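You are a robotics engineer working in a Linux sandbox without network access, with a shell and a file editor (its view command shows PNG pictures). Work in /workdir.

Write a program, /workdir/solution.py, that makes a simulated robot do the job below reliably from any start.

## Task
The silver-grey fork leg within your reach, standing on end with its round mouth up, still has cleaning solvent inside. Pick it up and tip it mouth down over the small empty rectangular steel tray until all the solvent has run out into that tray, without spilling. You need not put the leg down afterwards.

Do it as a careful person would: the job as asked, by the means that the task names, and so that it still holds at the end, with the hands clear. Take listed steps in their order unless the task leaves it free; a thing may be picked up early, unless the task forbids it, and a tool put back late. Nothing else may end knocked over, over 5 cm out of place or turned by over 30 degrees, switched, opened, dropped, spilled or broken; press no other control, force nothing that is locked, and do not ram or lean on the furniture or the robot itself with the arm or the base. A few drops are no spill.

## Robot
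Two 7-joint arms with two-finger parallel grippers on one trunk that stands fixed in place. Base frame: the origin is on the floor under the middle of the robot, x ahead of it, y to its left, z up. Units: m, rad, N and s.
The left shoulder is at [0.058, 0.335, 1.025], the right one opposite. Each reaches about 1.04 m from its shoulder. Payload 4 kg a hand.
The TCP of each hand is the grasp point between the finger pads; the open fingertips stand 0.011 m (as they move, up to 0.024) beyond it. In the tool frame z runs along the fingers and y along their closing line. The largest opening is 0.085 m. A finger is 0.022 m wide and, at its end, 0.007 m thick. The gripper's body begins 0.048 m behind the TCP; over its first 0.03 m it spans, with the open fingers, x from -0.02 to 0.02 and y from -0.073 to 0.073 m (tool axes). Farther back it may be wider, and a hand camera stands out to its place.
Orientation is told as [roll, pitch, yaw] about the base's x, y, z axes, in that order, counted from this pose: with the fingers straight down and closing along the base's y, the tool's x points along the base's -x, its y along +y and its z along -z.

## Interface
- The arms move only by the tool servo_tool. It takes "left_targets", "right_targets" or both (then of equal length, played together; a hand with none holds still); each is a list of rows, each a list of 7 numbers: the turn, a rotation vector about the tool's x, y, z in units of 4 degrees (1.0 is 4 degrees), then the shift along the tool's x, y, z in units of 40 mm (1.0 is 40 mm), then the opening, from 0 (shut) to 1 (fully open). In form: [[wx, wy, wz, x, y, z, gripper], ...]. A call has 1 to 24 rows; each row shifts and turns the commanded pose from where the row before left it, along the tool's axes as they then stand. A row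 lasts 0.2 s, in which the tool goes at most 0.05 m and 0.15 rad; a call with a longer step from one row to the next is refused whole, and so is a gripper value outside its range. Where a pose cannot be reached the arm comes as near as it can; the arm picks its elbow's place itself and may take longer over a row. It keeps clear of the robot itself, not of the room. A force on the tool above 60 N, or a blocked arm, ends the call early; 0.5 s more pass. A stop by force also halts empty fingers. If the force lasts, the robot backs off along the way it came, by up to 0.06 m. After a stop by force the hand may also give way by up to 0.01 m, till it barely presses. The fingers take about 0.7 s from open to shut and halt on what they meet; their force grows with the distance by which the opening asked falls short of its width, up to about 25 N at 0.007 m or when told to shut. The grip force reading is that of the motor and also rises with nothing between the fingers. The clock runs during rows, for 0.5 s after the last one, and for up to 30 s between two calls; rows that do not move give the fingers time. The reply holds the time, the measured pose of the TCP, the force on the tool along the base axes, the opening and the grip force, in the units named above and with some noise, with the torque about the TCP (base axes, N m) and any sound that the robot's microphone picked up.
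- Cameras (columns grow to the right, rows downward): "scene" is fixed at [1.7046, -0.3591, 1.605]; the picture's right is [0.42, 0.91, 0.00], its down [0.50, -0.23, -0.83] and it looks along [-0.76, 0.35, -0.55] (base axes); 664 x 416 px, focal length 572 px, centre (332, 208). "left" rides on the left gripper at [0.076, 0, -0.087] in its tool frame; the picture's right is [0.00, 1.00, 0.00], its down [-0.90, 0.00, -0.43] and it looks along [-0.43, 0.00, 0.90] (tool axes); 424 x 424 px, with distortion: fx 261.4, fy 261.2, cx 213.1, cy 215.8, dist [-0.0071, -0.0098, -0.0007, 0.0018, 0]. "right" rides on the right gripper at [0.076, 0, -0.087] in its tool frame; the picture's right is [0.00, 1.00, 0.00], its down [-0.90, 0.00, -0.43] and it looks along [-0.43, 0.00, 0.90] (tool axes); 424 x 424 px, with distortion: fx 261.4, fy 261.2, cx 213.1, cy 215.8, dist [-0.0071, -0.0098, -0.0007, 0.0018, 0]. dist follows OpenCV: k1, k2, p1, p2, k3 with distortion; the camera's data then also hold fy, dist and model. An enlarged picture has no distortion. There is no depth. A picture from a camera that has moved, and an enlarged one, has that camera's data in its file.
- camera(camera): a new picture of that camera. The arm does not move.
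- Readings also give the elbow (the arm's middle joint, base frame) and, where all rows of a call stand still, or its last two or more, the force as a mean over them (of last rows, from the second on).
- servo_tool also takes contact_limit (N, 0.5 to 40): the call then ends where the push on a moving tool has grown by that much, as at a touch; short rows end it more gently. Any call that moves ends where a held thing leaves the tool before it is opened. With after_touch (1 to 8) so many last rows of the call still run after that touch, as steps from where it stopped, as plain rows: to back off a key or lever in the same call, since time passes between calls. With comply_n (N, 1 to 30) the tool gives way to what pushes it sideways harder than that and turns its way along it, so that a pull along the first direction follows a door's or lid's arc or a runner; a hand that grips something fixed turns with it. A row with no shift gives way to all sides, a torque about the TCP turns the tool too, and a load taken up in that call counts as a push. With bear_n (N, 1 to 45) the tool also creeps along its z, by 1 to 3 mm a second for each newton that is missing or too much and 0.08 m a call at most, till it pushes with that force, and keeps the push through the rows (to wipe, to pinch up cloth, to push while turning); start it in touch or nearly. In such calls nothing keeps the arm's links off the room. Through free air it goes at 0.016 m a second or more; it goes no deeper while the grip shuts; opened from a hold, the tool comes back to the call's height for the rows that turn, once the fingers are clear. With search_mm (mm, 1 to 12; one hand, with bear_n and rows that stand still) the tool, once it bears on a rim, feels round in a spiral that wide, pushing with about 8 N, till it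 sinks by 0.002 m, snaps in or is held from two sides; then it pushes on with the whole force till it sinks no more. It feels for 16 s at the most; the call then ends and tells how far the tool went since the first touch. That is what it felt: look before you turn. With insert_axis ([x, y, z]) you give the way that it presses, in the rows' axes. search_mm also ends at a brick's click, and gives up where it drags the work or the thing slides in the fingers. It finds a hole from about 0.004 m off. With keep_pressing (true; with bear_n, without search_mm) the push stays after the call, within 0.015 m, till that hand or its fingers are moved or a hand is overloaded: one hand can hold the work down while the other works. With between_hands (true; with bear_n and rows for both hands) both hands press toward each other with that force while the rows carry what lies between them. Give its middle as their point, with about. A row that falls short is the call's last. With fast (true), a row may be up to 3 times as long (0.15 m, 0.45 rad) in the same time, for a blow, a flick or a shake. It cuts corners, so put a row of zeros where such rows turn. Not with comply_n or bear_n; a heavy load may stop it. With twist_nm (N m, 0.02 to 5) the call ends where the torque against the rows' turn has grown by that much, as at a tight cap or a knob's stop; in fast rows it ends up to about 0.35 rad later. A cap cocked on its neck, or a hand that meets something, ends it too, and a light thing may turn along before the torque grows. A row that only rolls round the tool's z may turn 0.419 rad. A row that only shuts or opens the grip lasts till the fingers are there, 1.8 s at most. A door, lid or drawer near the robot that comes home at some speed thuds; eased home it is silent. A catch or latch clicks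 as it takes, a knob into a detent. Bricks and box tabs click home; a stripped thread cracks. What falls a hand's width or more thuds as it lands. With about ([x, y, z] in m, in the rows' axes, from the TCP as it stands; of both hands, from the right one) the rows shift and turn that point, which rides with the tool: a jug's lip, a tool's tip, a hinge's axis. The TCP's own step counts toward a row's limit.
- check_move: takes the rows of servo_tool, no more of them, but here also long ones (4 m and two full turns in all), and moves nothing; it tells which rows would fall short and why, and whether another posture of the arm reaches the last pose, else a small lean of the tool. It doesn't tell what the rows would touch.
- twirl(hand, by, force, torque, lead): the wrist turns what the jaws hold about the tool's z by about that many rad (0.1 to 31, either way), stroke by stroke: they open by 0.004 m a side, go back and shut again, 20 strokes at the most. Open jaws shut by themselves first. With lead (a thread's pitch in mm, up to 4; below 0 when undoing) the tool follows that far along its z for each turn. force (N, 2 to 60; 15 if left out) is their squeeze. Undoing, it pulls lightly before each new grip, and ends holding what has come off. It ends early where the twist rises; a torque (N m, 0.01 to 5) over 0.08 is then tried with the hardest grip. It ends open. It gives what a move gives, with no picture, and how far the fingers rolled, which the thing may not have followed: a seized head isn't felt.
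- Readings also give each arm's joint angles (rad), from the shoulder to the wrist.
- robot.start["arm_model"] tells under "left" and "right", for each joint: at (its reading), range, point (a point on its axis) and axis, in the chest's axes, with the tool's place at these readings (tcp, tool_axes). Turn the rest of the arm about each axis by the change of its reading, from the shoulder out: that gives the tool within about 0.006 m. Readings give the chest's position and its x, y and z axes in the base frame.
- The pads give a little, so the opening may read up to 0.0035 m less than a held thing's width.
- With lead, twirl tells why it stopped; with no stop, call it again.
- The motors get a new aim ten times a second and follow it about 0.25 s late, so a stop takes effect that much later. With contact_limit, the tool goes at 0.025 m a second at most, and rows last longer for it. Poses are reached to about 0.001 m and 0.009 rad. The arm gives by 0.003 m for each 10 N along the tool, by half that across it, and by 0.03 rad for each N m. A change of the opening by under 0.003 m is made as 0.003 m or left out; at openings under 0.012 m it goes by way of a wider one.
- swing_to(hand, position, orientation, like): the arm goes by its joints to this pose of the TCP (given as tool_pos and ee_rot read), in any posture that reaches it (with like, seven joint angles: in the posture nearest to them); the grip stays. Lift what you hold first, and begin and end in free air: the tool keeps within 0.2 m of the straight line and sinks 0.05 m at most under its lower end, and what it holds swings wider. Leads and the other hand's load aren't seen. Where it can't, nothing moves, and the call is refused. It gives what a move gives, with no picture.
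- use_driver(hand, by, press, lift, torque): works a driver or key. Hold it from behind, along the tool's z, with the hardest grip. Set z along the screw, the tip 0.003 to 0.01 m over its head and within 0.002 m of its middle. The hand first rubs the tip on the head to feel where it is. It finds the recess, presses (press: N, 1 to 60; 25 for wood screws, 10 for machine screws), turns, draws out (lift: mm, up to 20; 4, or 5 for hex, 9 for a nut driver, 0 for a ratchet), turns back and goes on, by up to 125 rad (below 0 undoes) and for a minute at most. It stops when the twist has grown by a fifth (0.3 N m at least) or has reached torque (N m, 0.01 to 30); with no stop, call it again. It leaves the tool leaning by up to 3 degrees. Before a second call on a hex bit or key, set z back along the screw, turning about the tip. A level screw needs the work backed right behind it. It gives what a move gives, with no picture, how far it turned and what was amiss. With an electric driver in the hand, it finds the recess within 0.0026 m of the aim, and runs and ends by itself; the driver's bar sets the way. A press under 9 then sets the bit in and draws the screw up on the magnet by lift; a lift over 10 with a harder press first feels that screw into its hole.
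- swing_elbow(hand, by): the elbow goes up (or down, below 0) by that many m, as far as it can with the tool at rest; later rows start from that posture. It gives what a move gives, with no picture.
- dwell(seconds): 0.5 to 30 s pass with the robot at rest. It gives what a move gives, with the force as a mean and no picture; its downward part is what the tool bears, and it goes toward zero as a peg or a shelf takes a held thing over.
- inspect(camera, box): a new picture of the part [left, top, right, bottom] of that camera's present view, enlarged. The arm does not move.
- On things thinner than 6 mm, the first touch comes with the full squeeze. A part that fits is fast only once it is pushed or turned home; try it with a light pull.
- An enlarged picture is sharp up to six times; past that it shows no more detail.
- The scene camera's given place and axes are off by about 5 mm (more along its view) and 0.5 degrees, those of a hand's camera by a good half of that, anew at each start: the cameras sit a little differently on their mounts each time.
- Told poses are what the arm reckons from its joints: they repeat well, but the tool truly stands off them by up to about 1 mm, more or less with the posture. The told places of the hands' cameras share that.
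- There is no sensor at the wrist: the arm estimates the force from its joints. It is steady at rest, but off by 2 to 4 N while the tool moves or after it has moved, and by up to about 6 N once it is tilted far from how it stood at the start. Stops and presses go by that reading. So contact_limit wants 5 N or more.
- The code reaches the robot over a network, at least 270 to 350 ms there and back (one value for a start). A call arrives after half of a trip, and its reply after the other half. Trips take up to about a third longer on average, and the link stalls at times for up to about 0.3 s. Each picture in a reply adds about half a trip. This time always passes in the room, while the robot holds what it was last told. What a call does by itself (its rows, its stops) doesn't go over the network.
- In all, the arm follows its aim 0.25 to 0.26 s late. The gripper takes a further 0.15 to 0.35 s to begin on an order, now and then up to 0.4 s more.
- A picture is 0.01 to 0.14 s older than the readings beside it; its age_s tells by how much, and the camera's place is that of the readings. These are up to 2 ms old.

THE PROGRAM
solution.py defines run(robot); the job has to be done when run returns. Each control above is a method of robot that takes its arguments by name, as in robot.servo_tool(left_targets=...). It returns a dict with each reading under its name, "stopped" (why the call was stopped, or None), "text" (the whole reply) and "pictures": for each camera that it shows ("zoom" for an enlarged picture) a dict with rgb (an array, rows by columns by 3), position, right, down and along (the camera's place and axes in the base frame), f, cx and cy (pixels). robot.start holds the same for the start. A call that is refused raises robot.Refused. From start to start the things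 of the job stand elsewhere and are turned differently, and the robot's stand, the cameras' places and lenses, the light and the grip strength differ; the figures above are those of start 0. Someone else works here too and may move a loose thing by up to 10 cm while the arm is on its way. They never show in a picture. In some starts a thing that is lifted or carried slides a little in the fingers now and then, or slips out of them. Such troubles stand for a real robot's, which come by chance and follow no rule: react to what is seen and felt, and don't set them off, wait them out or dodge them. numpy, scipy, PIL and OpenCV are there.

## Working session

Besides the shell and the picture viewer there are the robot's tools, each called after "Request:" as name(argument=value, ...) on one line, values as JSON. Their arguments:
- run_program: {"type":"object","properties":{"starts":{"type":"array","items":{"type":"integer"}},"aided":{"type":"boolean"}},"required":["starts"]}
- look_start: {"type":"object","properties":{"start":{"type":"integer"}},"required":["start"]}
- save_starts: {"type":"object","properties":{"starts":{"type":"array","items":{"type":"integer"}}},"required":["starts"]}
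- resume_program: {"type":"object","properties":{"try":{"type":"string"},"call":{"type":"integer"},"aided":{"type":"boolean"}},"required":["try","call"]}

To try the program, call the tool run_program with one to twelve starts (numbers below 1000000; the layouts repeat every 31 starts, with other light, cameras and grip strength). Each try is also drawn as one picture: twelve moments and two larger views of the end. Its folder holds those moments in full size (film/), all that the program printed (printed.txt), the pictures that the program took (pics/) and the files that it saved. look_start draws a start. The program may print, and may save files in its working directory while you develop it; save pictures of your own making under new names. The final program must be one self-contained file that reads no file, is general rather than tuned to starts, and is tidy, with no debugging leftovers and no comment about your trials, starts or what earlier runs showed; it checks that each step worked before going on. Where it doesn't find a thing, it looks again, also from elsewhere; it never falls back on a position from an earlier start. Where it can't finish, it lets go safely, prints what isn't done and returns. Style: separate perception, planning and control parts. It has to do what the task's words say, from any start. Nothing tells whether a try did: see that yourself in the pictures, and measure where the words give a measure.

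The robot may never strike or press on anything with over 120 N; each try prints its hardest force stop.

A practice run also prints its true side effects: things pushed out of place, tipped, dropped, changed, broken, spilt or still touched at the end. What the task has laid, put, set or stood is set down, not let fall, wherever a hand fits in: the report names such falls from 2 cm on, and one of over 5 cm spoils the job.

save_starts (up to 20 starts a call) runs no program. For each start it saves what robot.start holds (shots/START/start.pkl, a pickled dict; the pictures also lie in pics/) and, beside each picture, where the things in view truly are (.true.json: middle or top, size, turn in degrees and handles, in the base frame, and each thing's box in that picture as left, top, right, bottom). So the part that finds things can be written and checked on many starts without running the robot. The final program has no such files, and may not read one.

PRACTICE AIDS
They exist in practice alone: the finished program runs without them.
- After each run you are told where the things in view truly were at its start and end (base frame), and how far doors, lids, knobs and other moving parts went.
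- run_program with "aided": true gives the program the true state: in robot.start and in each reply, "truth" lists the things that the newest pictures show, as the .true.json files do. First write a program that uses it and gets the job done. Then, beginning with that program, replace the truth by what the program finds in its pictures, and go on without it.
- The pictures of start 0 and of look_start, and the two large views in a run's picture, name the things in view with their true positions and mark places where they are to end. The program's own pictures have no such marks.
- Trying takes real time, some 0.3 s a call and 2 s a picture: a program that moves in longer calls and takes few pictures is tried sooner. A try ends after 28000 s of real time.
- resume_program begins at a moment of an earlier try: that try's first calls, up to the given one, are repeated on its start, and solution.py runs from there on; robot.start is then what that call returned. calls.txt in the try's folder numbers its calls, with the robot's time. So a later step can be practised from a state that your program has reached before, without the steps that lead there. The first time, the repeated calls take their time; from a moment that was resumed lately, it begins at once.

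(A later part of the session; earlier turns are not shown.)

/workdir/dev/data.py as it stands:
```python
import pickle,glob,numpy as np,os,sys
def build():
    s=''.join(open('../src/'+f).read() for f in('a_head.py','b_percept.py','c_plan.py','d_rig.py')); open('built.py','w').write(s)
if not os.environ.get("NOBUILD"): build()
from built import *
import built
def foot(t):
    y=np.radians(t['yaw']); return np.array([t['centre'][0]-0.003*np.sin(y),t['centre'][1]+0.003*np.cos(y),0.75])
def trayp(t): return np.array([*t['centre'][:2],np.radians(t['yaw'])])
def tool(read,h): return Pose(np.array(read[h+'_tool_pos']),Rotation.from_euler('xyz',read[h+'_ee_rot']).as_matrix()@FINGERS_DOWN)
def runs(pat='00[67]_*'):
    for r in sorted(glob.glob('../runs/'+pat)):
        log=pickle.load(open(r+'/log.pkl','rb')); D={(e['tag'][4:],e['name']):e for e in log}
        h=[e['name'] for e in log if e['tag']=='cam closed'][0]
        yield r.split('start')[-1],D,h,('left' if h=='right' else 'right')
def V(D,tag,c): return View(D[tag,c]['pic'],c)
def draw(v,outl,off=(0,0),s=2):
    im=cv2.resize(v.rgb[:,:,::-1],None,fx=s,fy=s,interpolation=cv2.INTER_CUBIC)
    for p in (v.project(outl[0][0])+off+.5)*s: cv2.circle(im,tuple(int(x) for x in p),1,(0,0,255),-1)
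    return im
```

```bash
cd /workdir; ls; ls runs; cat src/a_head.py src/b_percept.py
```

```text
dev
pics
runs
shots
solution.py
src
start0
002_start0
003_start0
004_start0
005_start1
005_start2
005_start3
005_start4
005_start5
005_start6
005_start7
005_start8
006_start10
006_start11
006_start12
006_start2
006_start3
006_start9
007_start13
007_start14
007_start15
007_start16
007_start17
007_start18
007_start19
007_start31
007_start32
007_start35
007_start36
007_start37
008_start0
008_start4
008_start45
008_start7
008_start8
008_start9
009_start1
009_start33
009_start34
009_start4
009_start41
009_start42
009_start47
009_start5
009_start6
009_start9
"""Pick up the fork leg and drain its solvent into the small steel tray.

Perception fits edge models of the leg and of the tray to the camera pictures.
Planning picks a hand, an approach and an arm posture that carry through the whole job.
Control moves the arms, and checks each step before it takes the next.
"""
import itertools
import warnings
from dataclasses import dataclass

import cv2
import numpy as np
from scipy.ndimage import maximum_filter
from scipy.spatial.transform import Rotation

UP = np.array([0.0, 0.0, 1.0])
HANDS = {"left": 1, "right": -1}

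# The workplace and the two things, in metres. Heights on the leg count from its foot.
BENCH_Z = 0.75
LEG_LENGTH = 0.324
NECK_WIDTH = 0.037
CUP_RADIUS = 0.0245
BORE_RADIUS = 0.0185
GRIP_HEIGHT = 0.1965
TRAY_HALF = np.array([0.1025, 0.1405])
TRAY_HEIGHT = 0.033
TRAY_RIM = 0.0135
TRAY_CORNER = 0.036


class Trouble(Exception):
    """A step did not work."""


def unit(v):
    return v / np.linalg.norm(v, axis=-1, keepdims=True)


def turn(rotvec):
    return Rotation.from_rotvec(rotvec).as_matrix()


def heading(angle):
    return np.array([np.cos(angle), np.sin(angle), 0.0])


@dataclass
class Pose:
    """A place and three axes, the columns of a rotation matrix."""
    pos: np.ndarray
    axes: np.ndarray

    def __matmul__(self, other):
        return Pose(self.pos + self.axes @ other.pos, self.axes @ other.axes)

    def inverse(self):
        return Pose(-self.axes.T @ self.pos, self.axes.T)

    def shifted(self, by):
        return Pose(self.pos + by, self.axes)

    def backed(self, by):
        return self.shifted(-by * self.axes[:, 2])

    def gap(self, other):
        """The distance and the angle to another pose."""
        return (np.linalg.norm(other.pos - self.pos),
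                Rotation.from_matrix(self.axes.T @ other.axes).magnitude())

    def line_to(self, other, steps):
        spin = Rotation.from_matrix(self.axes.T @ other.axes).as_rotvec()
        return [Pose(self.pos + s * (other.pos - self.pos), self.axes @ turn(s * spin))
                for s in np.arange(1, steps + 1) / steps]


# ---------------------------------------------------------------- perception

WITHIN_REACH = [(0.45, 1.12), (-0.62, 0.62)]
# How far a camera may sit off its told place and direction, in m and rad.
MOUNT_ERROR = {"scene": (0.005, 0.009), "left": (0.003, 0.005), "right": (0.003, 0.005)}
# Stretches of the leg's outline: height and half width at both ends, and points to sample.
ROUND_PART = [((0.184, 0.0186), (0.259, 0.0186), 13), ((0.259, 0.0186), (0.287, 0.0241), 5),
              ((0.287, 0.0241), (0.322, 0.0241), 6)]
WHOLE_LEG = ROUND_PART + [((0.02, 0.0225), (0.175, 0.0225), 13)]


@dataclass
class Outline:
    """The edges of a thing in many poses, as points and tangents in the base frame."""
    points: np.ndarray
    tangents: np.ndarray
    bright_outside: np.ndarray    # per point: whether it is known to be brighter outside


@dataclass
class Fit:
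    values: np.ndarray
    support: np.ndarray    # by each view
    score: float


def edge_map(rgb):
    """Per pixel: an edge's normal at twice its angle, and the way in which it gets brighter.

    Edges are rated against those around them, so that faint ones count and light doesn't.
    """
    logs = cv2.GaussianBlur(np.log(rgb.astype(np.float32) + 12), (0, 0), 1.0)
    grey = logs.mean(2, keepdims=True)
    layers = np.dstack([grey, cv2.GaussianBlur(logs - grey, (0, 0), 1.3)])
    gx, gy = cv2.Sobel(layers, -1, 1, 0), cv2.Sobel(layers, -1, 0, 1)
    xx, yy, xy = (gx * gx).sum(2), (gy * gy).sum(2), (gx * gy).sum(2)
    energy = xx + yy + 1e-9
    around = cv2.GaussianBlur(energy, (0, 0), 3.0) + 3 * np.quantile(energy, 0.3)
    strength = np.sqrt(np.minimum(0.5 * energy / around, 1.0))
    return strength[..., None] * np.dstack([(xx - yy) / energy, 2 * xy / energy,
                                            gx[..., 0] / energy ** 0.5, gy[..., 0] / energy ** 0.5])


class View:
    """A picture without distortion, its camera and its edges."""

    def __init__(self, picture, camera):
        self.camera = camera
        self.pose = Pose(np.array(picture["position"]),
                         np.column_stack([picture[k] for k in ("right", "down", "along")]))
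        self.focal = picture["f"]
        self.centre = np.array([picture["cx"], picture["cy"]]) - 0.5
        self.rgb = np.asarray(picture["rgb"])
        if "dist" in picture:
            lens = np.diag([self.focal, picture["fy"], 1.0])
            plain = np.diag([self.focal, self.focal, 1.0])
            lens[:2, 2] = plain[:2, 2] = self.centre
            self.rgb = cv2.undistort(self.rgb, lens, np.array(picture["dist"]), None, plain)
        self.edges = edge_map(self.rgb)

    def project(self, points):
        local = (points - self.pose.pos) @ self.pose.axes
        return self.centre + self.focal * local[..., :2] / np.maximum(local[..., 2:], 0.01)

    def slack(self, place):
        """By how many pixels a thing at that place may appear off where it should."""
        shift, angle = MOUNT_ERROR[self.camera]
        return self.focal * np.hypot(shift / np.linalg.norm(place - self.pose.pos), angle)

    def support(self, outline, offsets=0.0):
        """How well the picture bears out each pose of an outline: 0 not at all, 1 fully."""
        pixels = self.project(outline.points)
        du, dv = np.moveaxis(self.project(outline.points + 0.001 * outline.tangents) - pixels, 2, 0)
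        du, dv = (du, dv) / (np.hypot(du, dv) + 1e-9)
        pixels = (pixels + offsets).astype(np.float32)
        found = cv2.remap(self.edges, pixels, None, cv2.INTER_LINEAR)
        either_way = (dv * dv - du * du) * found[..., 0] - 2 * du * dv * found[..., 1]
        one_way = du * found[..., 3] - dv * found[..., 2]
        in_view = np.all((pixels > 0) & (pixels < self.rgb.shape[1::-1]), 2).sum(1)
        return (np.where(outline.bright_outside, one_way, either_way).sum(1)
                / np.maximum(in_view, 0.6 * len(outline.bright_outside)))


def on_bench(places):
    return np.insert(places[..., :2], 2, BENCH_Z, axis=-1)


def leg_outline(feet, axes, eye, stretches):
    """Both flanks of the leg as seen from a place, and both edges of its mouth."""
    height, radius, slope = np.vstack([
        np.insert(np.linspace(low, high, 2 * count + 1)[1::2], 2,
                  (high[1] - low[1]) / (high[0] - low[0]), axis=1)
        for low, high, count in stretches]).T[..., None]
    feet, axes = feet[:, None], axes[:, None]
    eye_height = np.sum((eye - feet) * axes, 2, keepdims=True)
    toward = eye - feet - eye_height * axes
    distance = np.linalg.norm(toward, axis=2, keepdims=True)
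    toward /= distance
    across = np.cross(axes, toward)
    cosine = np.clip((radius + slope * (eye_height - height)) / distance, -1, 1)
    points, tangents = [], []
    for flank in (1, -1):
        outward = cosine * toward + flank * np.sqrt(1 - cosine ** 2) * across
        points.append(feet + height * axes + radius * outward)
        tangents.append(axes + slope * outward)
    angles = np.linspace(0, 2 * np.pi, 16, endpoint=False)[:, None]
    outward = np.cos(angles) * toward + np.sin(angles) * across
    for ring in (CUP_RADIUS, BORE_RADIUS):
        points.append(feet + LEG_LENGTH * axes + ring * outward)
        tangents.append(np.cross(axes, outward))
    return Outline(np.hstack(points), np.hstack(tangents),
                   np.repeat([False, True], [2 * len(height) + len(angles), len(angles)]))


def standing_leg(places, view):
    """From close by, the square body's width would mislead, so it is left out."""
    close_by = view.pose.pos[2] < BENCH_Z + LEG_LENGTH
    return leg_outline(on_bench(places), np.tile(UP, (len(places), 1)), view.pose.pos,
                       ROUND_PART if close_by else WHOLE_LEG)


def held_leg(tool, seats):
    """Foot and axis of the leg for each seat: its slide, depth and pivot in the fingers."""
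    slide, depth, pivot = seats.T[..., None]
    axes = np.cos(pivot) * tool.axes[:, 0] + np.sin(pivot) * tool.axes[:, 2]
    return tool.pos + depth * tool.axes[:, 2] - (GRIP_HEIGHT + slide) * axes, axes


def standing_tray(places, _view):
    """Both edges of the tray's rim, which is brighter than its wall, for each x, y and yaw."""
    straight = np.linspace(-0.85, 0.85, 5)
    spots = np.vstack([[(1, s) for s in straight], [(s, 1) for s in straight], [(1, 1), (-1, 1)]])
    spots = np.vstack([spots, -spots])
    normals = unit(np.trunc(spots)) @ [1, 1j]
    core = spots * (TRAY_HALF - TRAY_CORNER) @ [1, 1j]
    spin = np.exp(1j * places[:, 2:])
    points = places[:, :2] @ [[1], [1j]] + spin * np.hstack(
        [core + radius * normals for radius in (TRAY_CORNER, TRAY_CORNER - TRAY_RIM)])
    along = 1j * spin * np.tile(normals, 2)
    level = np.zeros(points.shape)
    return Outline(np.dstack([points.real, points.imag, level + BENCH_Z + TRAY_HEIGHT]),
                   np.dstack([along.real, along.imag, level]), np.repeat([False, True], len(spots)))


def scan(views, model, ranges):
    """The likeliest few points of a grid over x, y and any further values."""
    grid = np.stack(np.meshgrid(*ranges, indexing="ij"), -1)
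    rows = grid.reshape(-1, len(ranges))
    step, further = ranges[0][1] - ranges[0][0], ranges[2:]
    total = 0.0
    for view in views:
        support = np.hstack([view.support(model(chunk, view))
                             for chunk in np.array_split(rows, len(rows) // 500 + 1)])
        support = support.reshape(grid.shape[:-1])
        leeway = 1 + 2 * round(3 * MOUNT_ERROR[view.camera][0] / step)
        total += 0.2 * support + maximum_filter(support, [leeway] * 2 + [1] * len(further))
    apart = [1 + 2 * round(0.04 / step)] * 2 + [2 * len(values) for values in further]
    peaks = np.flatnonzero(total == maximum_filter(total, apart))
    return list(rows[peaks[np.argsort(-total.ravel()[peaks])[:4]]])


def refine(views, model, guess, spread, trust=0.0):
    """Improves a guess by the cross-entropy method; each picture may shift within its slack.

    Trust is the support that it costs to stray from the guess by its spread.
    """
    count = len(guess)
    slack = [view.slack(model(guess[None], view).points.mean((0, 1))) for view in views]
    origin = np.hstack([guess, np.zeros(2 * len(views))])
    scale = np.hstack([spread, np.repeat(slack, 2)])
    cost = np.hstack([np.broadcast_to(trust, count), np.full(2 * len(views), 0.008)])
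    random = np.random.default_rng(0)
    mean, cover = np.zeros(len(origin)), 2 * np.eye(len(origin))
    for size in [1000] + [300] * 13:
        draws = random.multivariate_normal(mean, cover, size)
        values = origin + scale * draws
        offsets = values[:, count:].reshape(size, -1, 1, 2)
        support = np.array([view.support(model(values[:, :count], view), offsets[:, k])
                            for k, view in enumerate(views)])
        score = support.sum(0) - draws ** 2 @ cost
        best = np.argsort(-score)[:40]
        cover = 0.3 * cover + 0.7 * (draws[best] - mean).T @ (draws[best] - mean) / len(best)
        mean = draws[best].mean(0)
    return Fit(values[best, :count].mean(0), support[:, best].mean(1), score[best].mean())


def search(views, model, step, angles, spread, near):
    """The best fit within reach or around an expected place, or None if the views disagree.

    The expected place is kept unless another one fits clearly better.
    """
    area = WITHIN_REACH if near is None else [(value - 0.13, value + 0.13) for value in near[:2]]
    guesses = scan(views, model, [np.arange(*span, step) for span in area] + angles)
    best = max((refine(views, model, guess, spread) for guess in guesses), key=lambda f: f.score)
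    if near is not None:
        expected = refine(views, model, near[:len(spread)], spread, 0.008)
        if expected.score > best.score - 0.2:
            best = expected
    return best.values if np.median(best.support) > 0.35 else None


def find_leg(views, near=None):
    """The place of the standing leg's foot, or None."""
    place = search(views, standing_leg, 0.005, [], [0.005, 0.005], near)
    return None if place is None else on_bench(place)


def find_tray(views, near=None):
    """The tray's x, y and yaw, or None."""
    yaws = np.radians(np.arange(0, 180, 10))
    return search(views, standing_tray, 0.012, [yaws], [0.006, 0.006, 0.06], near)


def find_seat(views, hand, tool, seat):
    """How the leg sits in the fingers; as it sat before, if the views don't show it well."""
    def model(seats, view):
        return leg_outline(*held_leg(tool, seats), view.pose.pos,
                           ROUND_PART if view.camera == hand else WHOLE_LEG)
    fit = refine(views, model, seat * [1, 0, 1], [0.008, 0.004, 0.12], [0.004, 0.02, 0.004])
    return fit.values if fit.support.mean() > 0.3 else seat


def floor_shades(view, tray):
    """The brightness at points all over the tray's floor, against the picture's as a whole."""
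    spots = np.dstack(np.meshgrid(*np.outer(TRAY_HALF - 0.035, np.linspace(-1, 1, 20))))
    spots = on_bench(tray[:2] + spots @ turn(tray[2] * UP)[:2, :2].T)
    logs = np.log(view.rgb.mean(2, dtype=np.float32) + 12)
    pixels = view.project(spots).astype(np.float32)
    return cv2.remap(logs, pixels, None, cv2.INTER_LINEAR) - np.median(logs)


def wet_share(views, tray, dry):
    """The share of the tray's floor that the solvent has darkened; moving shadows cancel out."""
    change = np.array([floor_shades(view, tray) for view in views]) - dry
    return np.mean(change < -0.1) - np.mean(change > 0.1)
```

```bash
cd /workdir; cat src/c_plan.py src/d_rig.py
```

```text
# ------------------------------------------------------------------ planning

CAMERA_IN_TOOL = np.array([0.076, 0.0, -0.087])
CAMERA_DIP = np.radians(25.5)
CLEAR_Z = BENCH_Z + LEG_LENGTH + 0.14    # a hand may swing freely from this height up
STAND_OFF = 0.15
CARRY_LIFT = TRAY_HEIGHT + 0.055
FULL_TILT_DEGREES = 155
SHOULDER_TORQUE = 34.0                   # N m that the shoulder bears, by the masses below
# Mass in kg, the stretch it sits on (upper arm, forearm, hand) and how far along it.
ARM_MASSES = [(2.32, 0, 0.51), (0.93, 1, 0.25), (0.68, 1, 0.86), (0.68, 2, 0.14),
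              (0.50, 2, 0.44), (1.05, 2, 0.72), (0.62, 2, 1.0)]
# Where the left hand's camera overlooks the bench (x, y, z, azimuth, dip); the right mirrors it.
LOOKOUTS = [(0.56, 0.54, 1.34, -52, 54), (0.46, 0.42, 1.40, -28, 56), (0.62, 0.55, 1.33, -62, 48)]
MOUTH_IN_TOOL = np.array([LEG_LENGTH - GRIP_HEIGHT, 0.0, 0.0])


def tool_axes(azimuth, dip=0.0):
    """Fingers along the azimuth and dipped below level, with the camera on top."""
    z = np.cos(dip) * heading(azimuth) - np.sin(dip) * UP
    y = heading(azimuth - np.pi / 2)
    return np.column_stack([np.cross(y, z), y, z])


def camera_pose(place, azimuth, dip):
    """The tool pose that puts its camera at a place, looking that way."""
    axes = tool_axes(azimuth, dip - CAMERA_DIP)
    return Pose(np.asarray(place) - axes @ CAMERA_IN_TOOL, axes)


def lookout_pose(side, choice):
    x, y, z, azimuth, dip = LOOKOUTS[choice % len(LOOKOUTS)]
    return camera_pose([x, side * y, z], np.radians(side * azimuth), np.radians(dip))


def grasp_pose(foot, azimuth):
    return Pose(foot + GRIP_HEIGHT * UP, tool_axes(azimuth))


def lift_path(grasp):
    """Straight off the bench, then up and a little toward the shoulder."""
    return [grasp.shifted(0.012 * UP), grasp.backed(0.03).shifted(CARRY_LIFT * UP)]


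def standing_pose(foot, azimuth, seat):
    """The tool pose at which the leg stands on that place, as it sits in the fingers."""
    slide, _, pivot = seat
    return Pose(foot + (GRIP_HEIGHT + slide) * UP, tool_axes(azimuth, -pivot))


def mouth_in_tool(seat):
    foot, axis = held_leg(Pose(np.zeros(3), np.eye(3)), seat)
    return foot + LEG_LENGTH * axis


def hover_pose(foot, azimuth):
    """Above and short of the leg, with its mouth and its whole length in view."""
    place = foot - STAND_OFF * heading(azimuth)
    return Pose(np.array([place[0], place[1], CLEAR_Z]), tool_axes(azimuth, np.radians(18)))


def pour_pose(spot, azimuth, side, tilt, mouth=MOUTH_IN_TOOL):
    """The tool pose that holds the mouth over a spot, as low as foot and fingers allow."""
    axes = tool_axes(azimuth) @ turn([0.0, 0.0, side * tilt])
    for_foot = CARRY_LIFT + LEG_LENGTH * np.cos(tilt)
    for_fingers = np.interp(tilt, np.radians([90, 140]), [0.13, 0.095])
    place = np.array([spot[0], spot[1], BENCH_Z + max(for_foot, for_fingers)])
    place -= 0.015 * side * tool_axes(azimuth)[:, 1]
    return Pose(place - axes @ mouth, axes)


class ArmModel:
    """Kinematics of one arm, for many postures at once."""

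    def __init__(self, start, hand):
        model = start["arm_model"][hand]
        chest = Pose(np.array(start["chest position"]), np.array(start["chest axes"]).T)
        self.side = HANDS[hand]
        self.zero = np.array(model["at"])
        self.low, self.high = np.array(model["range"]).T
        self.points = np.array(model["point"]) @ chest.axes.T + chest.pos
        self.axes = unit(np.array(model["axis"]) @ chest.axes.T)
        self.tool = chest @ Pose(np.array(model["tcp"]), np.array(model["tool_axes"]).T)
        self.shoulder = self.points[1]

    def bearing(self, place):
        return np.arctan2(place[1] - self.shoulder[1], place[0] - self.shoulder[0])

    def reach(self, place):
        return np.linalg.norm(place[:2] - self.shoulder[:2])

    def forward(self, joints):
        """The tool's place and axes, and a point on each joint's axis with that axis."""
        spin = np.tile(np.eye(3), (len(joints), 1, 1))
        shift = np.zeros((len(joints), 3))
        points, axes = [], []
        for point, axis, angle in zip(self.points, self.axes, (joints - self.zero).T):
            points.append(spin @ point + shift)
            axes.append(spin @ axis)
            spin = spin @ turn(np.outer(angle, axis))
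            shift = points[-1] - spin @ point
        return (spin @ self.tool.pos + shift, spin @ self.tool.axes,
                np.stack(points, 1), np.stack(axes, 1))

    def solve(self, joints, poses, rounds=3, swivel=None):
        """Moves each posture to its pose by the least joint motion, as the arm does.

        With swivel, the third joint, which sets the elbow's place, is drawn to that angle.
        """
        pos, axes = np.array([p.pos for p in poses]), np.array([p.axes for p in poses])
        for _ in range(rounds):
            at, frame, points, hinges = self.forward(joints)
            twist = Rotation.from_matrix(axes @ frame.transpose(0, 2, 1)).as_rotvec()
            error = np.hstack([pos - at, 0.3 * twist])
            jac = np.concatenate([np.cross(hinges, at[:, None] - points), 0.3 * hinges], 2)
            if swivel is not None:
                error = np.hstack([error, 0.05 * (swivel - joints[:, 2])[:, None]])
                jac = np.concatenate([jac, np.zeros((len(joints), 7, 1))], 2)
                jac[:, 2, 6] = 0.05
            normal = jac.transpose(0, 2, 1) @ jac + 3e-4 * np.eye(jac.shape[2])
            step = (jac @ np.linalg.solve(normal, error[..., None]))[..., 0]
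            step /= np.maximum(1.0, np.abs(step).max(1, keepdims=True) / 0.4)
            joints = np.clip(joints + step, self.low, self.high)
        return joints, np.linalg.norm(error[:, :6], axis=1)

    def postures(self, poses, swivel):
        """Postures that reach the poses with the upper arm forward and the wrist unwound."""
        seeds = np.array([[0.4 * s - self.side * self.bearing(p.pos), 1.0, s, 1.6, 0.0, -0.8, -s]
                          for p, s in zip(poses, swivel)])
        return self.solve(seeds, poses, 30, np.asarray(swivel))

    def ease(self, joints, loaded):
        """How far postures keep from every limit: below 0 is bad, 1 is comfortable."""
        at, _, points, hinges = self.forward(joints)
        knots = [points[:, 1], points[:, 3], points[:, 5], at]
        moment = sum(mass * (knots[k] + part * (knots[k + 1] - knots[k]) - knots[0])
                     for mass, k, part in (ARM_MASSES if loaded else ARM_MASSES[:-1]))
        torque = np.abs(np.sum(np.cross(moment, 9.81 * UP) * hinges[:, 1], 1))
        elbow = knots[1]
        margins = [(SHOULDER_TORQUE - torque) / 3.0,
                   np.minimum(joints - self.low, self.high - joints).min(1) / 0.45,
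                   (joints[:, 1] - 0.1) / 0.3,
                   (-joints[:, 5] - 0.1) / 0.3,
                   (elbow[:, 2] - BENCH_Z - 0.12) / 0.08,
                   (np.linalg.norm(elbow[:, :2], axis=1) - 0.2) / 0.1]
        return np.minimum(np.min(margins, 0), 1.0)

    def rehearse(self, joints, paths, loaded):
        """Follows one path from each posture: the last postures and the least ease on the way."""
        least = np.ones(len(joints))
        for poses in zip(*paths):
            joints, error = self.solve(joints, poses)
            least = np.minimum(least, np.minimum(self.ease(joints, loaded), 1.5 - error / 0.004))
        return joints, least


@dataclass
class GraspPlan:
    azimuth: float
    hover_joints: np.ndarray
    ease: float


@dataclass
class PourPlan:
    azimuth: float
    spot: np.ndarray


def pour_options(arm, tray):
    """Ways to pour, the best first; a spot short of the tray's middle spares a stretched arm."""
    bearing = arm.bearing(tray)
    return [PourPlan(bearing + arm.side * np.radians(skew), tray - short * heading(bearing))
            for short in (0.0, 0.025) for skew in (12, 24, 0)]


def pour_path(arm, begin, plan, from_tilt=0.0, mouth=MOUTH_IN_TOOL):
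    poses = [pour_pose(plan.spot, plan.azimuth, arm.side, tilt, mouth)
             for tilt in np.linspace(from_tilt, np.radians(FULL_TILT_DEGREES), 12)]
    return begin.line_to(poses[0], 6) + poses[1:]


def plan_pour(arm, joints, tool, tray, tilt, mouth):
    """The easiest way to pour, from the posture that the arm is in."""
    options = pour_options(arm, tray)
    paths = [pour_path(arm, tool, option, tilt, mouth) for option in options]
    _, ease = arm.rehearse(np.tile(joints, (len(options), 1)), paths, True)
    off_middle = np.array([np.linalg.norm(option.spot - tray) for option in options])
    return options[np.argmax(np.minimum(ease, 0.6) - 8 * off_middle)]


def plan_grasp(arm, foot, tray):
    """The approach and elbow place that leave the most ease from hovering to the last drop."""
    skews, swivels = np.array(list(itertools.product(
        np.radians([0, -15, 15, -30, 30, -45, 45]), [-1.5, -1.1, -0.7, 0.4, 0.7, 1.1, 1.5]))).T
    azimuths = arm.bearing(foot) + arm.side * skews
    grasps = [grasp_pose(foot, azimuth) for azimuth in azimuths]
    joints, _ = arm.postures(grasps, swivels)
    ways_out = [grasp.line_to(grasp.backed(STAND_OFF), 4)
                + grasp.backed(STAND_OFF).line_to(hover_pose(foot, azimuth), 8)
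                for grasp, azimuth in zip(grasps, azimuths)]
    hover_joints, approach = arm.rehearse(joints, ways_out, False)
    lifts = [lift_path(grasp) for grasp in grasps]
    joints, lift = arm.rehearse(joints, lifts, True)
    pour = np.max([arm.rehearse(joints, [pour_path(arm, up[-1], option) for up in lifts], True)[1]
                   for option in pour_options(arm, tray)[:3]], 0)
    stages = np.array([approach, lift, pour])
    best = np.argmax(stages.min(0) + 0.15 * stages.mean(0) - 0.05 * np.abs(skews))
    return GraspPlan(azimuths[best], hover_joints[best], stages[:, best].min())


# ------------------------------------------------------------------- control

FINGERS_DOWN = np.diag([-1.0, 1.0, -1.0])
ROW_TURN, ROW_SHIFT, ROW_SECONDS, MOST_ROWS = np.radians(4), 0.04, 0.2, 24


class Rig:
    """The robot's controls, in terms of poses in the base frame."""

    def __init__(self, robot):
        self.robot = robot
        self.state = dict(robot.start)
        self.grip = {hand: 1.0 for hand in HANDS}

    def call(self, control, **arguments):
        reply = getattr(self.robot, control)(**arguments)
        self.state.update(reply)
        return reply

    def tool(self, hand):
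        axes = Rotation.from_euler("xyz", self.state[f"{hand}_ee_rot"]).as_matrix() @ FINGERS_DOWN
        return Pose(np.array(self.state[f"{hand}_tool_pos"]), axes)

    def joints(self, hand):
        return np.array(self.state[f"{hand}_joint angles"])

    def opening(self, hand):
        return self.state[f"{hand}_opening"]

    def is_at(self, hand, goal, within):
        distance, angle = self.tool(hand).gap(goal)
        return distance < within and angle < 6 * within

    def picture(self, camera):
        return self.call("camera", camera=camera)["pictures"][camera]

    def follow(self, hand, waypoints, speed=0.15, spin=0.5, **options):
        """Goes through the waypoints, at most so many m/s and rad/s. False if it was stopped."""
        poses, last = [], self.tool(hand)
        for waypoint in waypoints:
            distance, angle = last.gap(waypoint)
            seconds = max(distance / speed, angle / spin)
            poses += last.line_to(waypoint, max(1, int(np.ceil(seconds / ROW_SECONDS - 0.2))))
            last = waypoint
        for first in range(0, len(poses), MOST_ROWS):
            chunk = [self.tool(hand)] + poses[first:first + MOST_ROWS]
            if first and not self.is_at(hand, poses[first - 1], 0.01):
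                return False
            steps = [a.inverse() @ b for a, b in zip(chunk, chunk[1:])]
            rows = [[*(Rotation.from_matrix(step.axes).as_rotvec() / ROW_TURN).tolist(),
                     *(step.pos / ROW_SHIFT).tolist(), self.grip[hand]] for step in steps]
            if self.call("servo_tool", **{f"{hand}_targets": rows}, **options)["stopped"]:
                return False
        return True

    def swing(self, hand, goal, joints):
        with warnings.catch_warnings():
            warnings.simplefilter("ignore")    # a level tool lies in the angles' gimbal lock
            angles = Rotation.from_matrix(goal.axes @ FINGERS_DOWN).as_euler("xyz")
        self.call("swing_to", hand=hand, position=goal.pos.tolist(),
                  orientation=angles.tolist(), like=joints.tolist())

    def set_grip(self, hand, opening):
        self.grip[hand] = opening
        self.call("servo_tool", **{f"{hand}_targets": [[0, 0, 0, 0, 0, 0, opening]]})
```

```bash
cd /workdir; cat src/e_job.py; cat dev/build.sh dev/hooks.py dev/notes.py
```

```text
ATTEMPTS = 6
# The tilts at which the aim is checked, and the degrees a second on the way to each.
TILT_STAGES = np.radians([(45, 20), (70, 15), (84, 6), (96, 5), (120, 15), (FULL_TILT_DEGREES, 20)])
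MOUTH_DOWN = np.radians(115)


class Job:
    """The steps of the job. One hand works while the other one's camera watches."""

    def __init__(self, robot):
        self.rig = Rig(robot)
        self.arms = {hand: ArmModel(robot.start, hand) for hand in HANDS}
        self.hand = self.watcher = None
        self.foot = self.azimuth = self.seat = None
        self.tray = self.pour_plan = self.dry_floor = None

    def look(self, *cameras):
        return [View(self.rig.picture(camera), camera) for camera in cameras]

    def move(self, waypoints, **pace):
        if not (self.rig.follow(self.hand, waypoints, **pace)
                and self.rig.is_at(self.hand, waypoints[-1], 0.015)):
            raise Trouble("the hand was stopped or fell short")

    def go_to_lookout(self, hand, choice):
        goal = lookout_pose(HANDS[hand], choice)
        self.rig.swing(hand, goal, self.arms[hand].postures([goal], [-0.7])[0][0])

    def holds_leg(self):
        return self.rig.grip[self.hand] == 0 and self.rig.opening(self.hand) > 0.6 * NECK_WIDTH

    def tilt(self):
        return np.arccos(np.clip(self.rig.tool(self.hand).axes[2, 0], -1, 1))

    def survey(self, choice):
        """Finds the leg and the tray from a pair of lookouts."""
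        for hand in HANDS:
            tool = self.rig.tool(hand)
            if tool.pos[2] < CLEAR_Z - 0.01:
                self.rig.follow(hand, [tool.shifted((CLEAR_Z - tool.pos[2]) * UP)])
        for hand in HANDS:
            self.go_to_lookout(hand, choice)
        views = self.look(*HANDS, "scene")
        self.foot, self.tray = find_leg(views), find_tray(views)
        if self.foot is None:
            raise Trouble("no standing fork leg was seen")
        if self.tray is None:
            raise Trouble("the tray was not seen")

    def see_standing_leg(self, within):
        foot = find_leg(self.look(self.hand, self.watcher, "scene"), self.foot)
        if foot is None or np.linalg.norm(foot - self.foot) > within:
            raise Trouble("the leg is no longer where it was seen")
        return foot

    def approach(self):
        """Brings the open fingers around the leg's neck, in short moves with a look after each."""
        plans = {hand: plan_grasp(arm, self.foot, on_bench(self.tray))
                 for hand, arm in self.arms.items()}
        self.hand, self.watcher = sorted(plans, key=lambda hand: -plans[hand].ease)
        plan = plans[self.hand]
        self.azimuth = plan.azimuth
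        self.rig.swing(self.hand, hover_pose(self.foot, self.azimuth), plan.hover_joints)
        self.foot = self.see_standing_leg(0.02)
        for short in (STAND_OFF, 0.07, 0.0):
            self.move([grasp_pose(self.foot, self.azimuth).backed(short)])
            self.see_standing_leg(0.013)

    def pick_up(self):
        self.seat, self.pour_plan = np.zeros(3), None
        self.rig.set_grip(self.hand, 0.0)
        if abs(self.rig.opening(self.hand) - NECK_WIDTH) > 0.006:
            raise Trouble("the fingers did not close on the leg's neck")
        self.move(lift_path(grasp_pose(self.foot, self.azimuth)), speed=0.06)

    def see_held_leg(self):
        """Notes how the leg sits in the fingers now. Gives the views from outside the hand."""
        views = self.look(self.hand, self.watcher, "scene")
        if not self.holds_leg():
            raise Trouble("the leg slipped out of the fingers")
        self.seat = find_seat(views, self.hand, self.rig.tool(self.hand), self.seat)
        return views[1:]

    def track(self):
        """Sees the held leg and the tray, and plans the pour anew if the tray has moved."""
        for choice in range(len(LOOKOUTS)):
            if choice:
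                self.go_to_lookout(self.watcher, choice)
            views = self.see_held_leg()
            tray = find_tray(views, self.tray)
            if tray is not None:
                break
        else:
            raise Trouble("the tray is no longer seen")
        if self.pour_plan is None or np.linalg.norm(tray[:2] - self.tray[:2]) > 0.015:
            self.tray = tray
            self.pour_plan = plan_pour(self.arms[self.hand], self.rig.joints(self.hand),
                                       self.rig.tool(self.hand), on_bench(tray), self.tilt(),
                                       mouth_in_tool(self.seat))
        if self.dry_floor is None and self.tilt() > 0.5:
            self.dry_floor = [floor_shades(view, self.tray) for view in views]

    def pour_pose(self, tilt):
        return pour_pose(self.pour_plan.spot, self.pour_plan.azimuth, HANDS[self.hand], tilt,
                         mouth_in_tool(self.seat))

    def aim(self):
        """Brings the mouth over the middle of the tray, and sees that it is there."""
        for _ in range(4):
            self.track()
            goal = self.pour_pose(self.tilt())
            if self.rig.is_at(self.hand, goal, 0.02):
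                return
            self.rig.follow(self.hand, [goal], speed=0.1)
        raise Trouble("the mouth could not be brought over the tray")

    def tilt_to(self, tilt, rate):
        """Turns the leg about its mouth, at so many rad a second."""
        begin = self.tilt()
        rows = int(abs(tilt - begin) / (rate * ROW_SECONDS)) + 1
        self.rig.follow(self.hand, [self.pour_pose(a) for a in np.linspace(begin, tilt, rows + 1)[1:]])
        if abs(self.tilt() - tilt) > 0.2 and self.tilt() < MOUTH_DOWN:
            raise Trouble("the leg could not be tipped")

    def pour(self):
        for tilt, rate in TILT_STAGES:
            self.aim()
            self.tilt_to(tilt, rate)

    def drain(self):
        """Holds the mouth down till the puddle stops growing. False if none is seen."""
        wet = -1.0
        for _ in range(6):
            self.rig.call("dwell", seconds=3)
            before, wet = wet, wet_share(self.look(self.watcher, "scene"), self.tray, self.dry_floor)
            if not self.holds_leg():
                raise Trouble("the leg slipped out of the fingers")
            if wet < before + 0.02:
                break
        return wet > 0.2

    def put_back(self):
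        """Stands the leg where it was taken from: plumb by sight, then down by touch."""
        def place():
            return standing_pose(self.foot, self.azimuth, self.seat)
        if self.pour_plan is not None:
            self.tilt_to(0.0, np.radians(20))
            self.move([place().shifted(CARRY_LIFT * UP)], speed=0.08)
        for _ in range(4):
            self.move([place().shifted(0.025 * UP)], speed=0.05)
            pivot = self.seat[2]
            self.see_held_leg()
            if abs(self.seat[2] - pivot) < np.radians(1.5):
                break
        self.rig.follow(self.hand, [place().shifted(-0.02 * UP)], speed=0.01, contact_limit=6)

    def withdraw(self):
        """Lets go of the leg, standing, and backs the hand away from it."""
        if self.hand is None:
            return
        grasp = grasp_pose(self.foot, self.azimuth)
        if self.holds_leg() and not self.rig.is_at(self.hand, grasp, 0.006):
            self.put_back()
        self.rig.set_grip(self.hand, 1.0)
        tool, way = self.rig.tool(self.hand), heading(self.azimuth)
        back = np.clip(STAND_OFF + (tool.pos - self.foot) @ way, 0, STAND_OFF)
        self.rig.follow(self.hand, [tool.shifted(-back * way)])
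        self.hand = None


def run(robot):
    job = Job(robot)
    for attempt in range(ATTEMPTS):
        try:
            job.survey(attempt)
            job.approach()
            job.pick_up()
            job.pour()
            if job.drain():
                print("Done: the leg has run dry into the tray and is held mouth down over it.")
            else:
                print("Not sure: the leg is held mouth down over the tray, but no solvent shows.")
            return
        except (Trouble, robot.Refused) as trouble:
            print(f"Broke off: {trouble}.")
        try:
            job.withdraw()
        except (Trouble, robot.Refused) as trouble:
            print(f"The leg could not be stood down: {trouble}.")
            break
    print("Not done: the solvent has not been drained into the tray.")
#!/bin/sh
cd /workdir
cat src/a_head.py src/b_percept.py src/c_plan.py src/d_rig.py src/e_job.py "$@" > solution.py
python -c "import ast;ast.parse(open('/workdir/solution.py').read())" && wc -l solution.py


# ---- development hooks
_run = run
NOTES = []
def _true_foot(rec):
    t = rec.T.get('fork leg')
    if not t: return None
    y = np.radians(t['yaw']); return np.array([t['centre'][0] - 0.003 * np.sin(y), t['centre'][1] + 0.003 * np.cos(y), 0.75])
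def _wrap(name):
    f = getattr(Job, name)
    def g(self, *a, **k):
        rec = self.rig.robot; old = rec.tag; rec.tag = name + ('%d' % round(np.degrees(self.tilt())) if name in ('see_held_leg',) else '')
        try: return f(self, *a, **k)
        finally:
            rec.tag = old
            NOTES.append(dict(step=name, hand=self.hand, foot=self.foot, tray=self.tray, seat=self.seat, truth=dict(rec.T), read=dict(rec.read), plan=self.pour_plan and (self.pour_plan.azimuth, self.pour_plan.spot)))
    setattr(Job, name, g)
for _n in ('survey', 'see_standing_leg', 'see_held_leg', 'approach', 'pick_up', 'track', 'drain', 'put_back', 'withdraw'): _wrap(_n)
_search = search
def search(views, model, *a):
    r = _search(views, model, *a); NOTES.append(dict(step='search', model=model.__name__, result=r)); return r
_refine = refine
def refine(views, model, *a):
    r = _refine(views, model, *a); NOTES.append(dict(step='refine', model=model.__name__, values=r.values, support=r.support, score=r.score)); return r
def run(robot):
    rec = Recorder(robot)
    try: _run(rec)
    finally:
        rec.save(); _pickle.dump(NOTES, open('notes.pkl', 'wb'))
_wet = wet_share
def wet_share(*a):
    r = _wet(*a); NOTES.append(dict(step='wet', value=r)); return r
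import pickle,sys,glob
from data import *
np.set_printoptions(precision=2,suppress=True,linewidth=220)
def show(r):
    N=pickle.load(open(r+'/notes.pkl','rb')); best={}; print(r)
    for n in N:
        if n['step']=='refine':
            if n['model'] not in best or n['score']>best[n['model']]['score']: best[n['model']]=n
        elif n['step']=='wet': print(' wet %.2f'%n['value'])
        elif n['step'] in('survey','check_leg','see_standing_leg','track','put_back'):
            T=n['truth']; s=' %-5s'%n['step'][:5]
            for m,b in best.items():
                if m=='standing_leg': s+=' leg %s %s'%(np.round((b['values']-foot(T['fork leg'])[:2])*1e3) if T else b['values'],b['support'])
                elif m=='standing_tray': s+=' tray %s %s'%(np.round((b['values']-trayp(T['small steel tray']))[:2]*1e3) if T else b['values'],b['support'])
                else:
                    s+=' seat %s %s'%(np.round(b['values']*[1e3,1e3,57.3]),b['support'])
                    if T: P=tool(n['read'],n['hand']); s+=' true c %s tilt %d'%(np.round(P.axes.T@(np.array(T['fork leg']['centre'])-P.pos)*1e3),T['fork leg']['tilt'])
            print(s); best={}
if __name__=='__main__':
    for a in sys.argv[1:]: show('../runs/'+a)
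```

```bash
cd /workdir/dev; python notes.py 009_start33 009_start4 009_start47; cat ../runs/009_start33/printed.txt; ls ../runs/009_start33 ../runs/009_start33/film; cat ../runs/009_start33/calls.txt | cut -c1-140
```

```text
../runs/009_start33
 surve leg [0.97 0.07] [0.45 0.5  0.67] tray [ 0.82 -0.19  0.02] [0.62 0.65 0.75]
 see_s leg [0.97 0.07] [0.65 0.48 0.65]
 see_s leg [0.97 0.07] [0.54 0.49 0.67]
 see_s leg [0.97 0.07] [0.7  0.5  0.65]
 see_s leg [0.97 0.07] [0.51 0.43 0.58]
 track seat [-2.  0.  0.] [0.29 0.43 0.55] tray [ 0.84 -0.2   0.02] [0.56 0.8 ]
 track seat [ 0.  2. -0.] [0.33 0.47 0.52] tray [ 0.84 -0.2   0.02] [0.63 0.75]
 track seat [-6.  1. -0.] [0.45 0.35 0.6 ] tray [ 0.84 -0.2   0.02] [0.63 0.82]
 track seat [-1. -1. 10.] [0.43 0.23 0.52] tray [ 0.84 -0.2   0.02] [0.59 0.8 ]
 track seat [ 1.  0. 10.] [0.43 0.28 0.57] tray [ 0.84 -0.2   0.02] [0.57 0.81]
 track seat [3. 1. 7.] [0.44 0.35 0.55] tray [ 0.83 -0.19  0.02] [0.56 0.63]
 track seat [-4.  4.  8.] [0.48 0.39 0.55] tray [ 0.82 -0.19  0.02] [0.6  0.64]
 track seat [-4.  1.  8.] [0.41 0.48 0.47] tray [ 0.82 -0.19  0.02] [0.57 0.65]
 wet 0.82
 wet 0.82
../runs/009_start4
 surve leg [0.73 0.23] [0.76 0.57 0.52] tray [ 0.82 -0.19  2.78] [0.53 0.74 0.76]
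 see_s leg [0.73 0.23] [0.55 0.76 0.51]
 see_s leg [0.73 0.23] [0.49 0.76 0.53]
 see_s leg [0.73 0.23] [0.65 0.76 0.49]
 see_s leg [0.73 0.23] [0.46 0.69 0.48]
 track seat [ 5.  2. -0.] [0.27 0.65 0.54] tray [ 0.82 -0.19  2.77] [0.26 0.77]
 track seat [-1. -1. -1.] [0.4  0.59 0.52] tray [ 0.81 -0.19  2.78] [0.53 0.65]
 track seat [ 1. -1. -1.] [0.39 0.44 0.43] tray [ 0.81 -0.19  2.78] [0.56 0.52]
 track seat [10.  0.  3.] [0.47 0.38 0.43] tray [ 0.81 -0.17  2.78] [0.57 0.38]
 track seat [10. -1.  6.] [0.46 0.46 0.43] tray [ 0.81 -0.19  2.79] [0.59 0.56]
 track seat [9. 0. 7.] [0.49 0.53 0.36] tray [ 0.81 -0.19  2.79] [0.65 0.51]
 track seat [ 9. -1.  7.] [0.42 0.45 0.36] tray [ 0.81 -0.19  2.78] [0.68 0.53]
 wet 0.84
 wet 0.83
../runs/009_start47
 surve leg [0.88 0.09] [0.49 0.42 0.59] tray [ 0.75 -0.24  1.76] [0.68 0.8  0.82]
 see_s leg [0.88 0.09] [0.64 0.42 0.58]
 see_s leg [0.88 0.09] [0.48 0.41 0.57]
 see_s leg [0.88 0.09] [0.59 0.42 0.58]
 see_s leg [0.88 0.1 ] [0.49 0.31 0.56]
 track seat [-2. -1.  1.] [0.39 0.43 0.52] tray [ 0.76 -0.24  1.76] [0.8  0.82]
 track seat [ 1. -2.  1.] [0.38 0.41 0.54] tray [ 0.76 -0.24  1.76] [0.67 0.76]
 track seat [ 0.  0. -3.] [0.41 0.23 0.52] tray [ 0.76 -0.24  1.76] [0.81 0.82]
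 track seat [ 6. -1. -3.] [0.44 0.45 0.39] tray [ 0.76 -0.24  1.75] [0.74 0.72]
 track seat [ 7.  1. -3.] [0.43 0.5  0.41] tray [ 0.76 -0.24  1.76] [0.67 0.72]
 track seat [ 8. -0. -3.] [0.37 0.54 0.49] tray [ 0.76 -0.24  1.76] [0.67 0.71]
 track seat [ 7.  1. -3.] [0.41 0.44 0.41] tray [ 0.76 -0.24  1.75] [0.7  0.81]
 wet 0.71
 wet 0.72
Done: the leg has run dry into the tray and is held mouth down over it.
../runs/009_start33:
calls.txt
film
film.png
lines.pkl
log.pkl
notes.pkl
pics
printed.txt
solution.py

../runs/009_start33/film:
00_0s.png
01_32s.png
02_44s.png
03_52s.png
04_61s.png
05_68s.png
06_74s.png
07_85s.png
08_93s.png
09_103s.png
10_111s.png
11_117s.png
1 1.5 s servo_tool
2 3.2 s servo_tool
3 18.5 s swing_to
4 31.8 s swing_to
5 32.2 s camera
6 32.7 s camera
7 33.2 s camera
8 43.7 s swing_to
9 44.1 s camera
10 44.6 s camera
11 45.2 s camera
12 50.3 s servo_tool
13 50.7 s camera
14 51.3 s camera
15 51.8 s camera
16 55.2 s servo_tool
17 55.6 s camera
18 56.1 s camera
19 56.6 s camera
20 59.2 s servo_tool
21 59.6 s camera
22 60.1 s camera
23 60.6 s camera
24 63.9 s servo_tool
25 67.1 s servo_tool
26 67.5 s camera
27 68.0 s camera
28 68.5 s camera
29 72.8 s servo_tool
30 73.1 s camera
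31 73.7 s camera
32 74.2 s camera
33 78.1 s servo_tool
34 78.4 s camera
35 79.1 s camera
36 79.7 s camera
37 83.1 s servo_tool
38 83.4 s camera
39 84.0 s camera
40 84.5 s camera
41 86.4 s servo_tool
42 86.8 s camera
43 87.3 s camera
44 88.0 s camera
45 91.8 s servo_tool
46 92.2 s camera
47 92.7 s camera
48 93.2 s camera
49 97.3 s servo_tool
50 97.7 s camera
51 98.3 s camera
52 98.8 s camera
53 101.9 s servo_tool
54 102.2 s camera
55 102.8 s camera
56 103.3 s camera
57 106.6 s servo_tool
58 110.4 s dwell
59 110.7 s camera
60 111.3 s camera
61 115.3 s dwell
62 115.7 s camera
63 116.2 s camera
```

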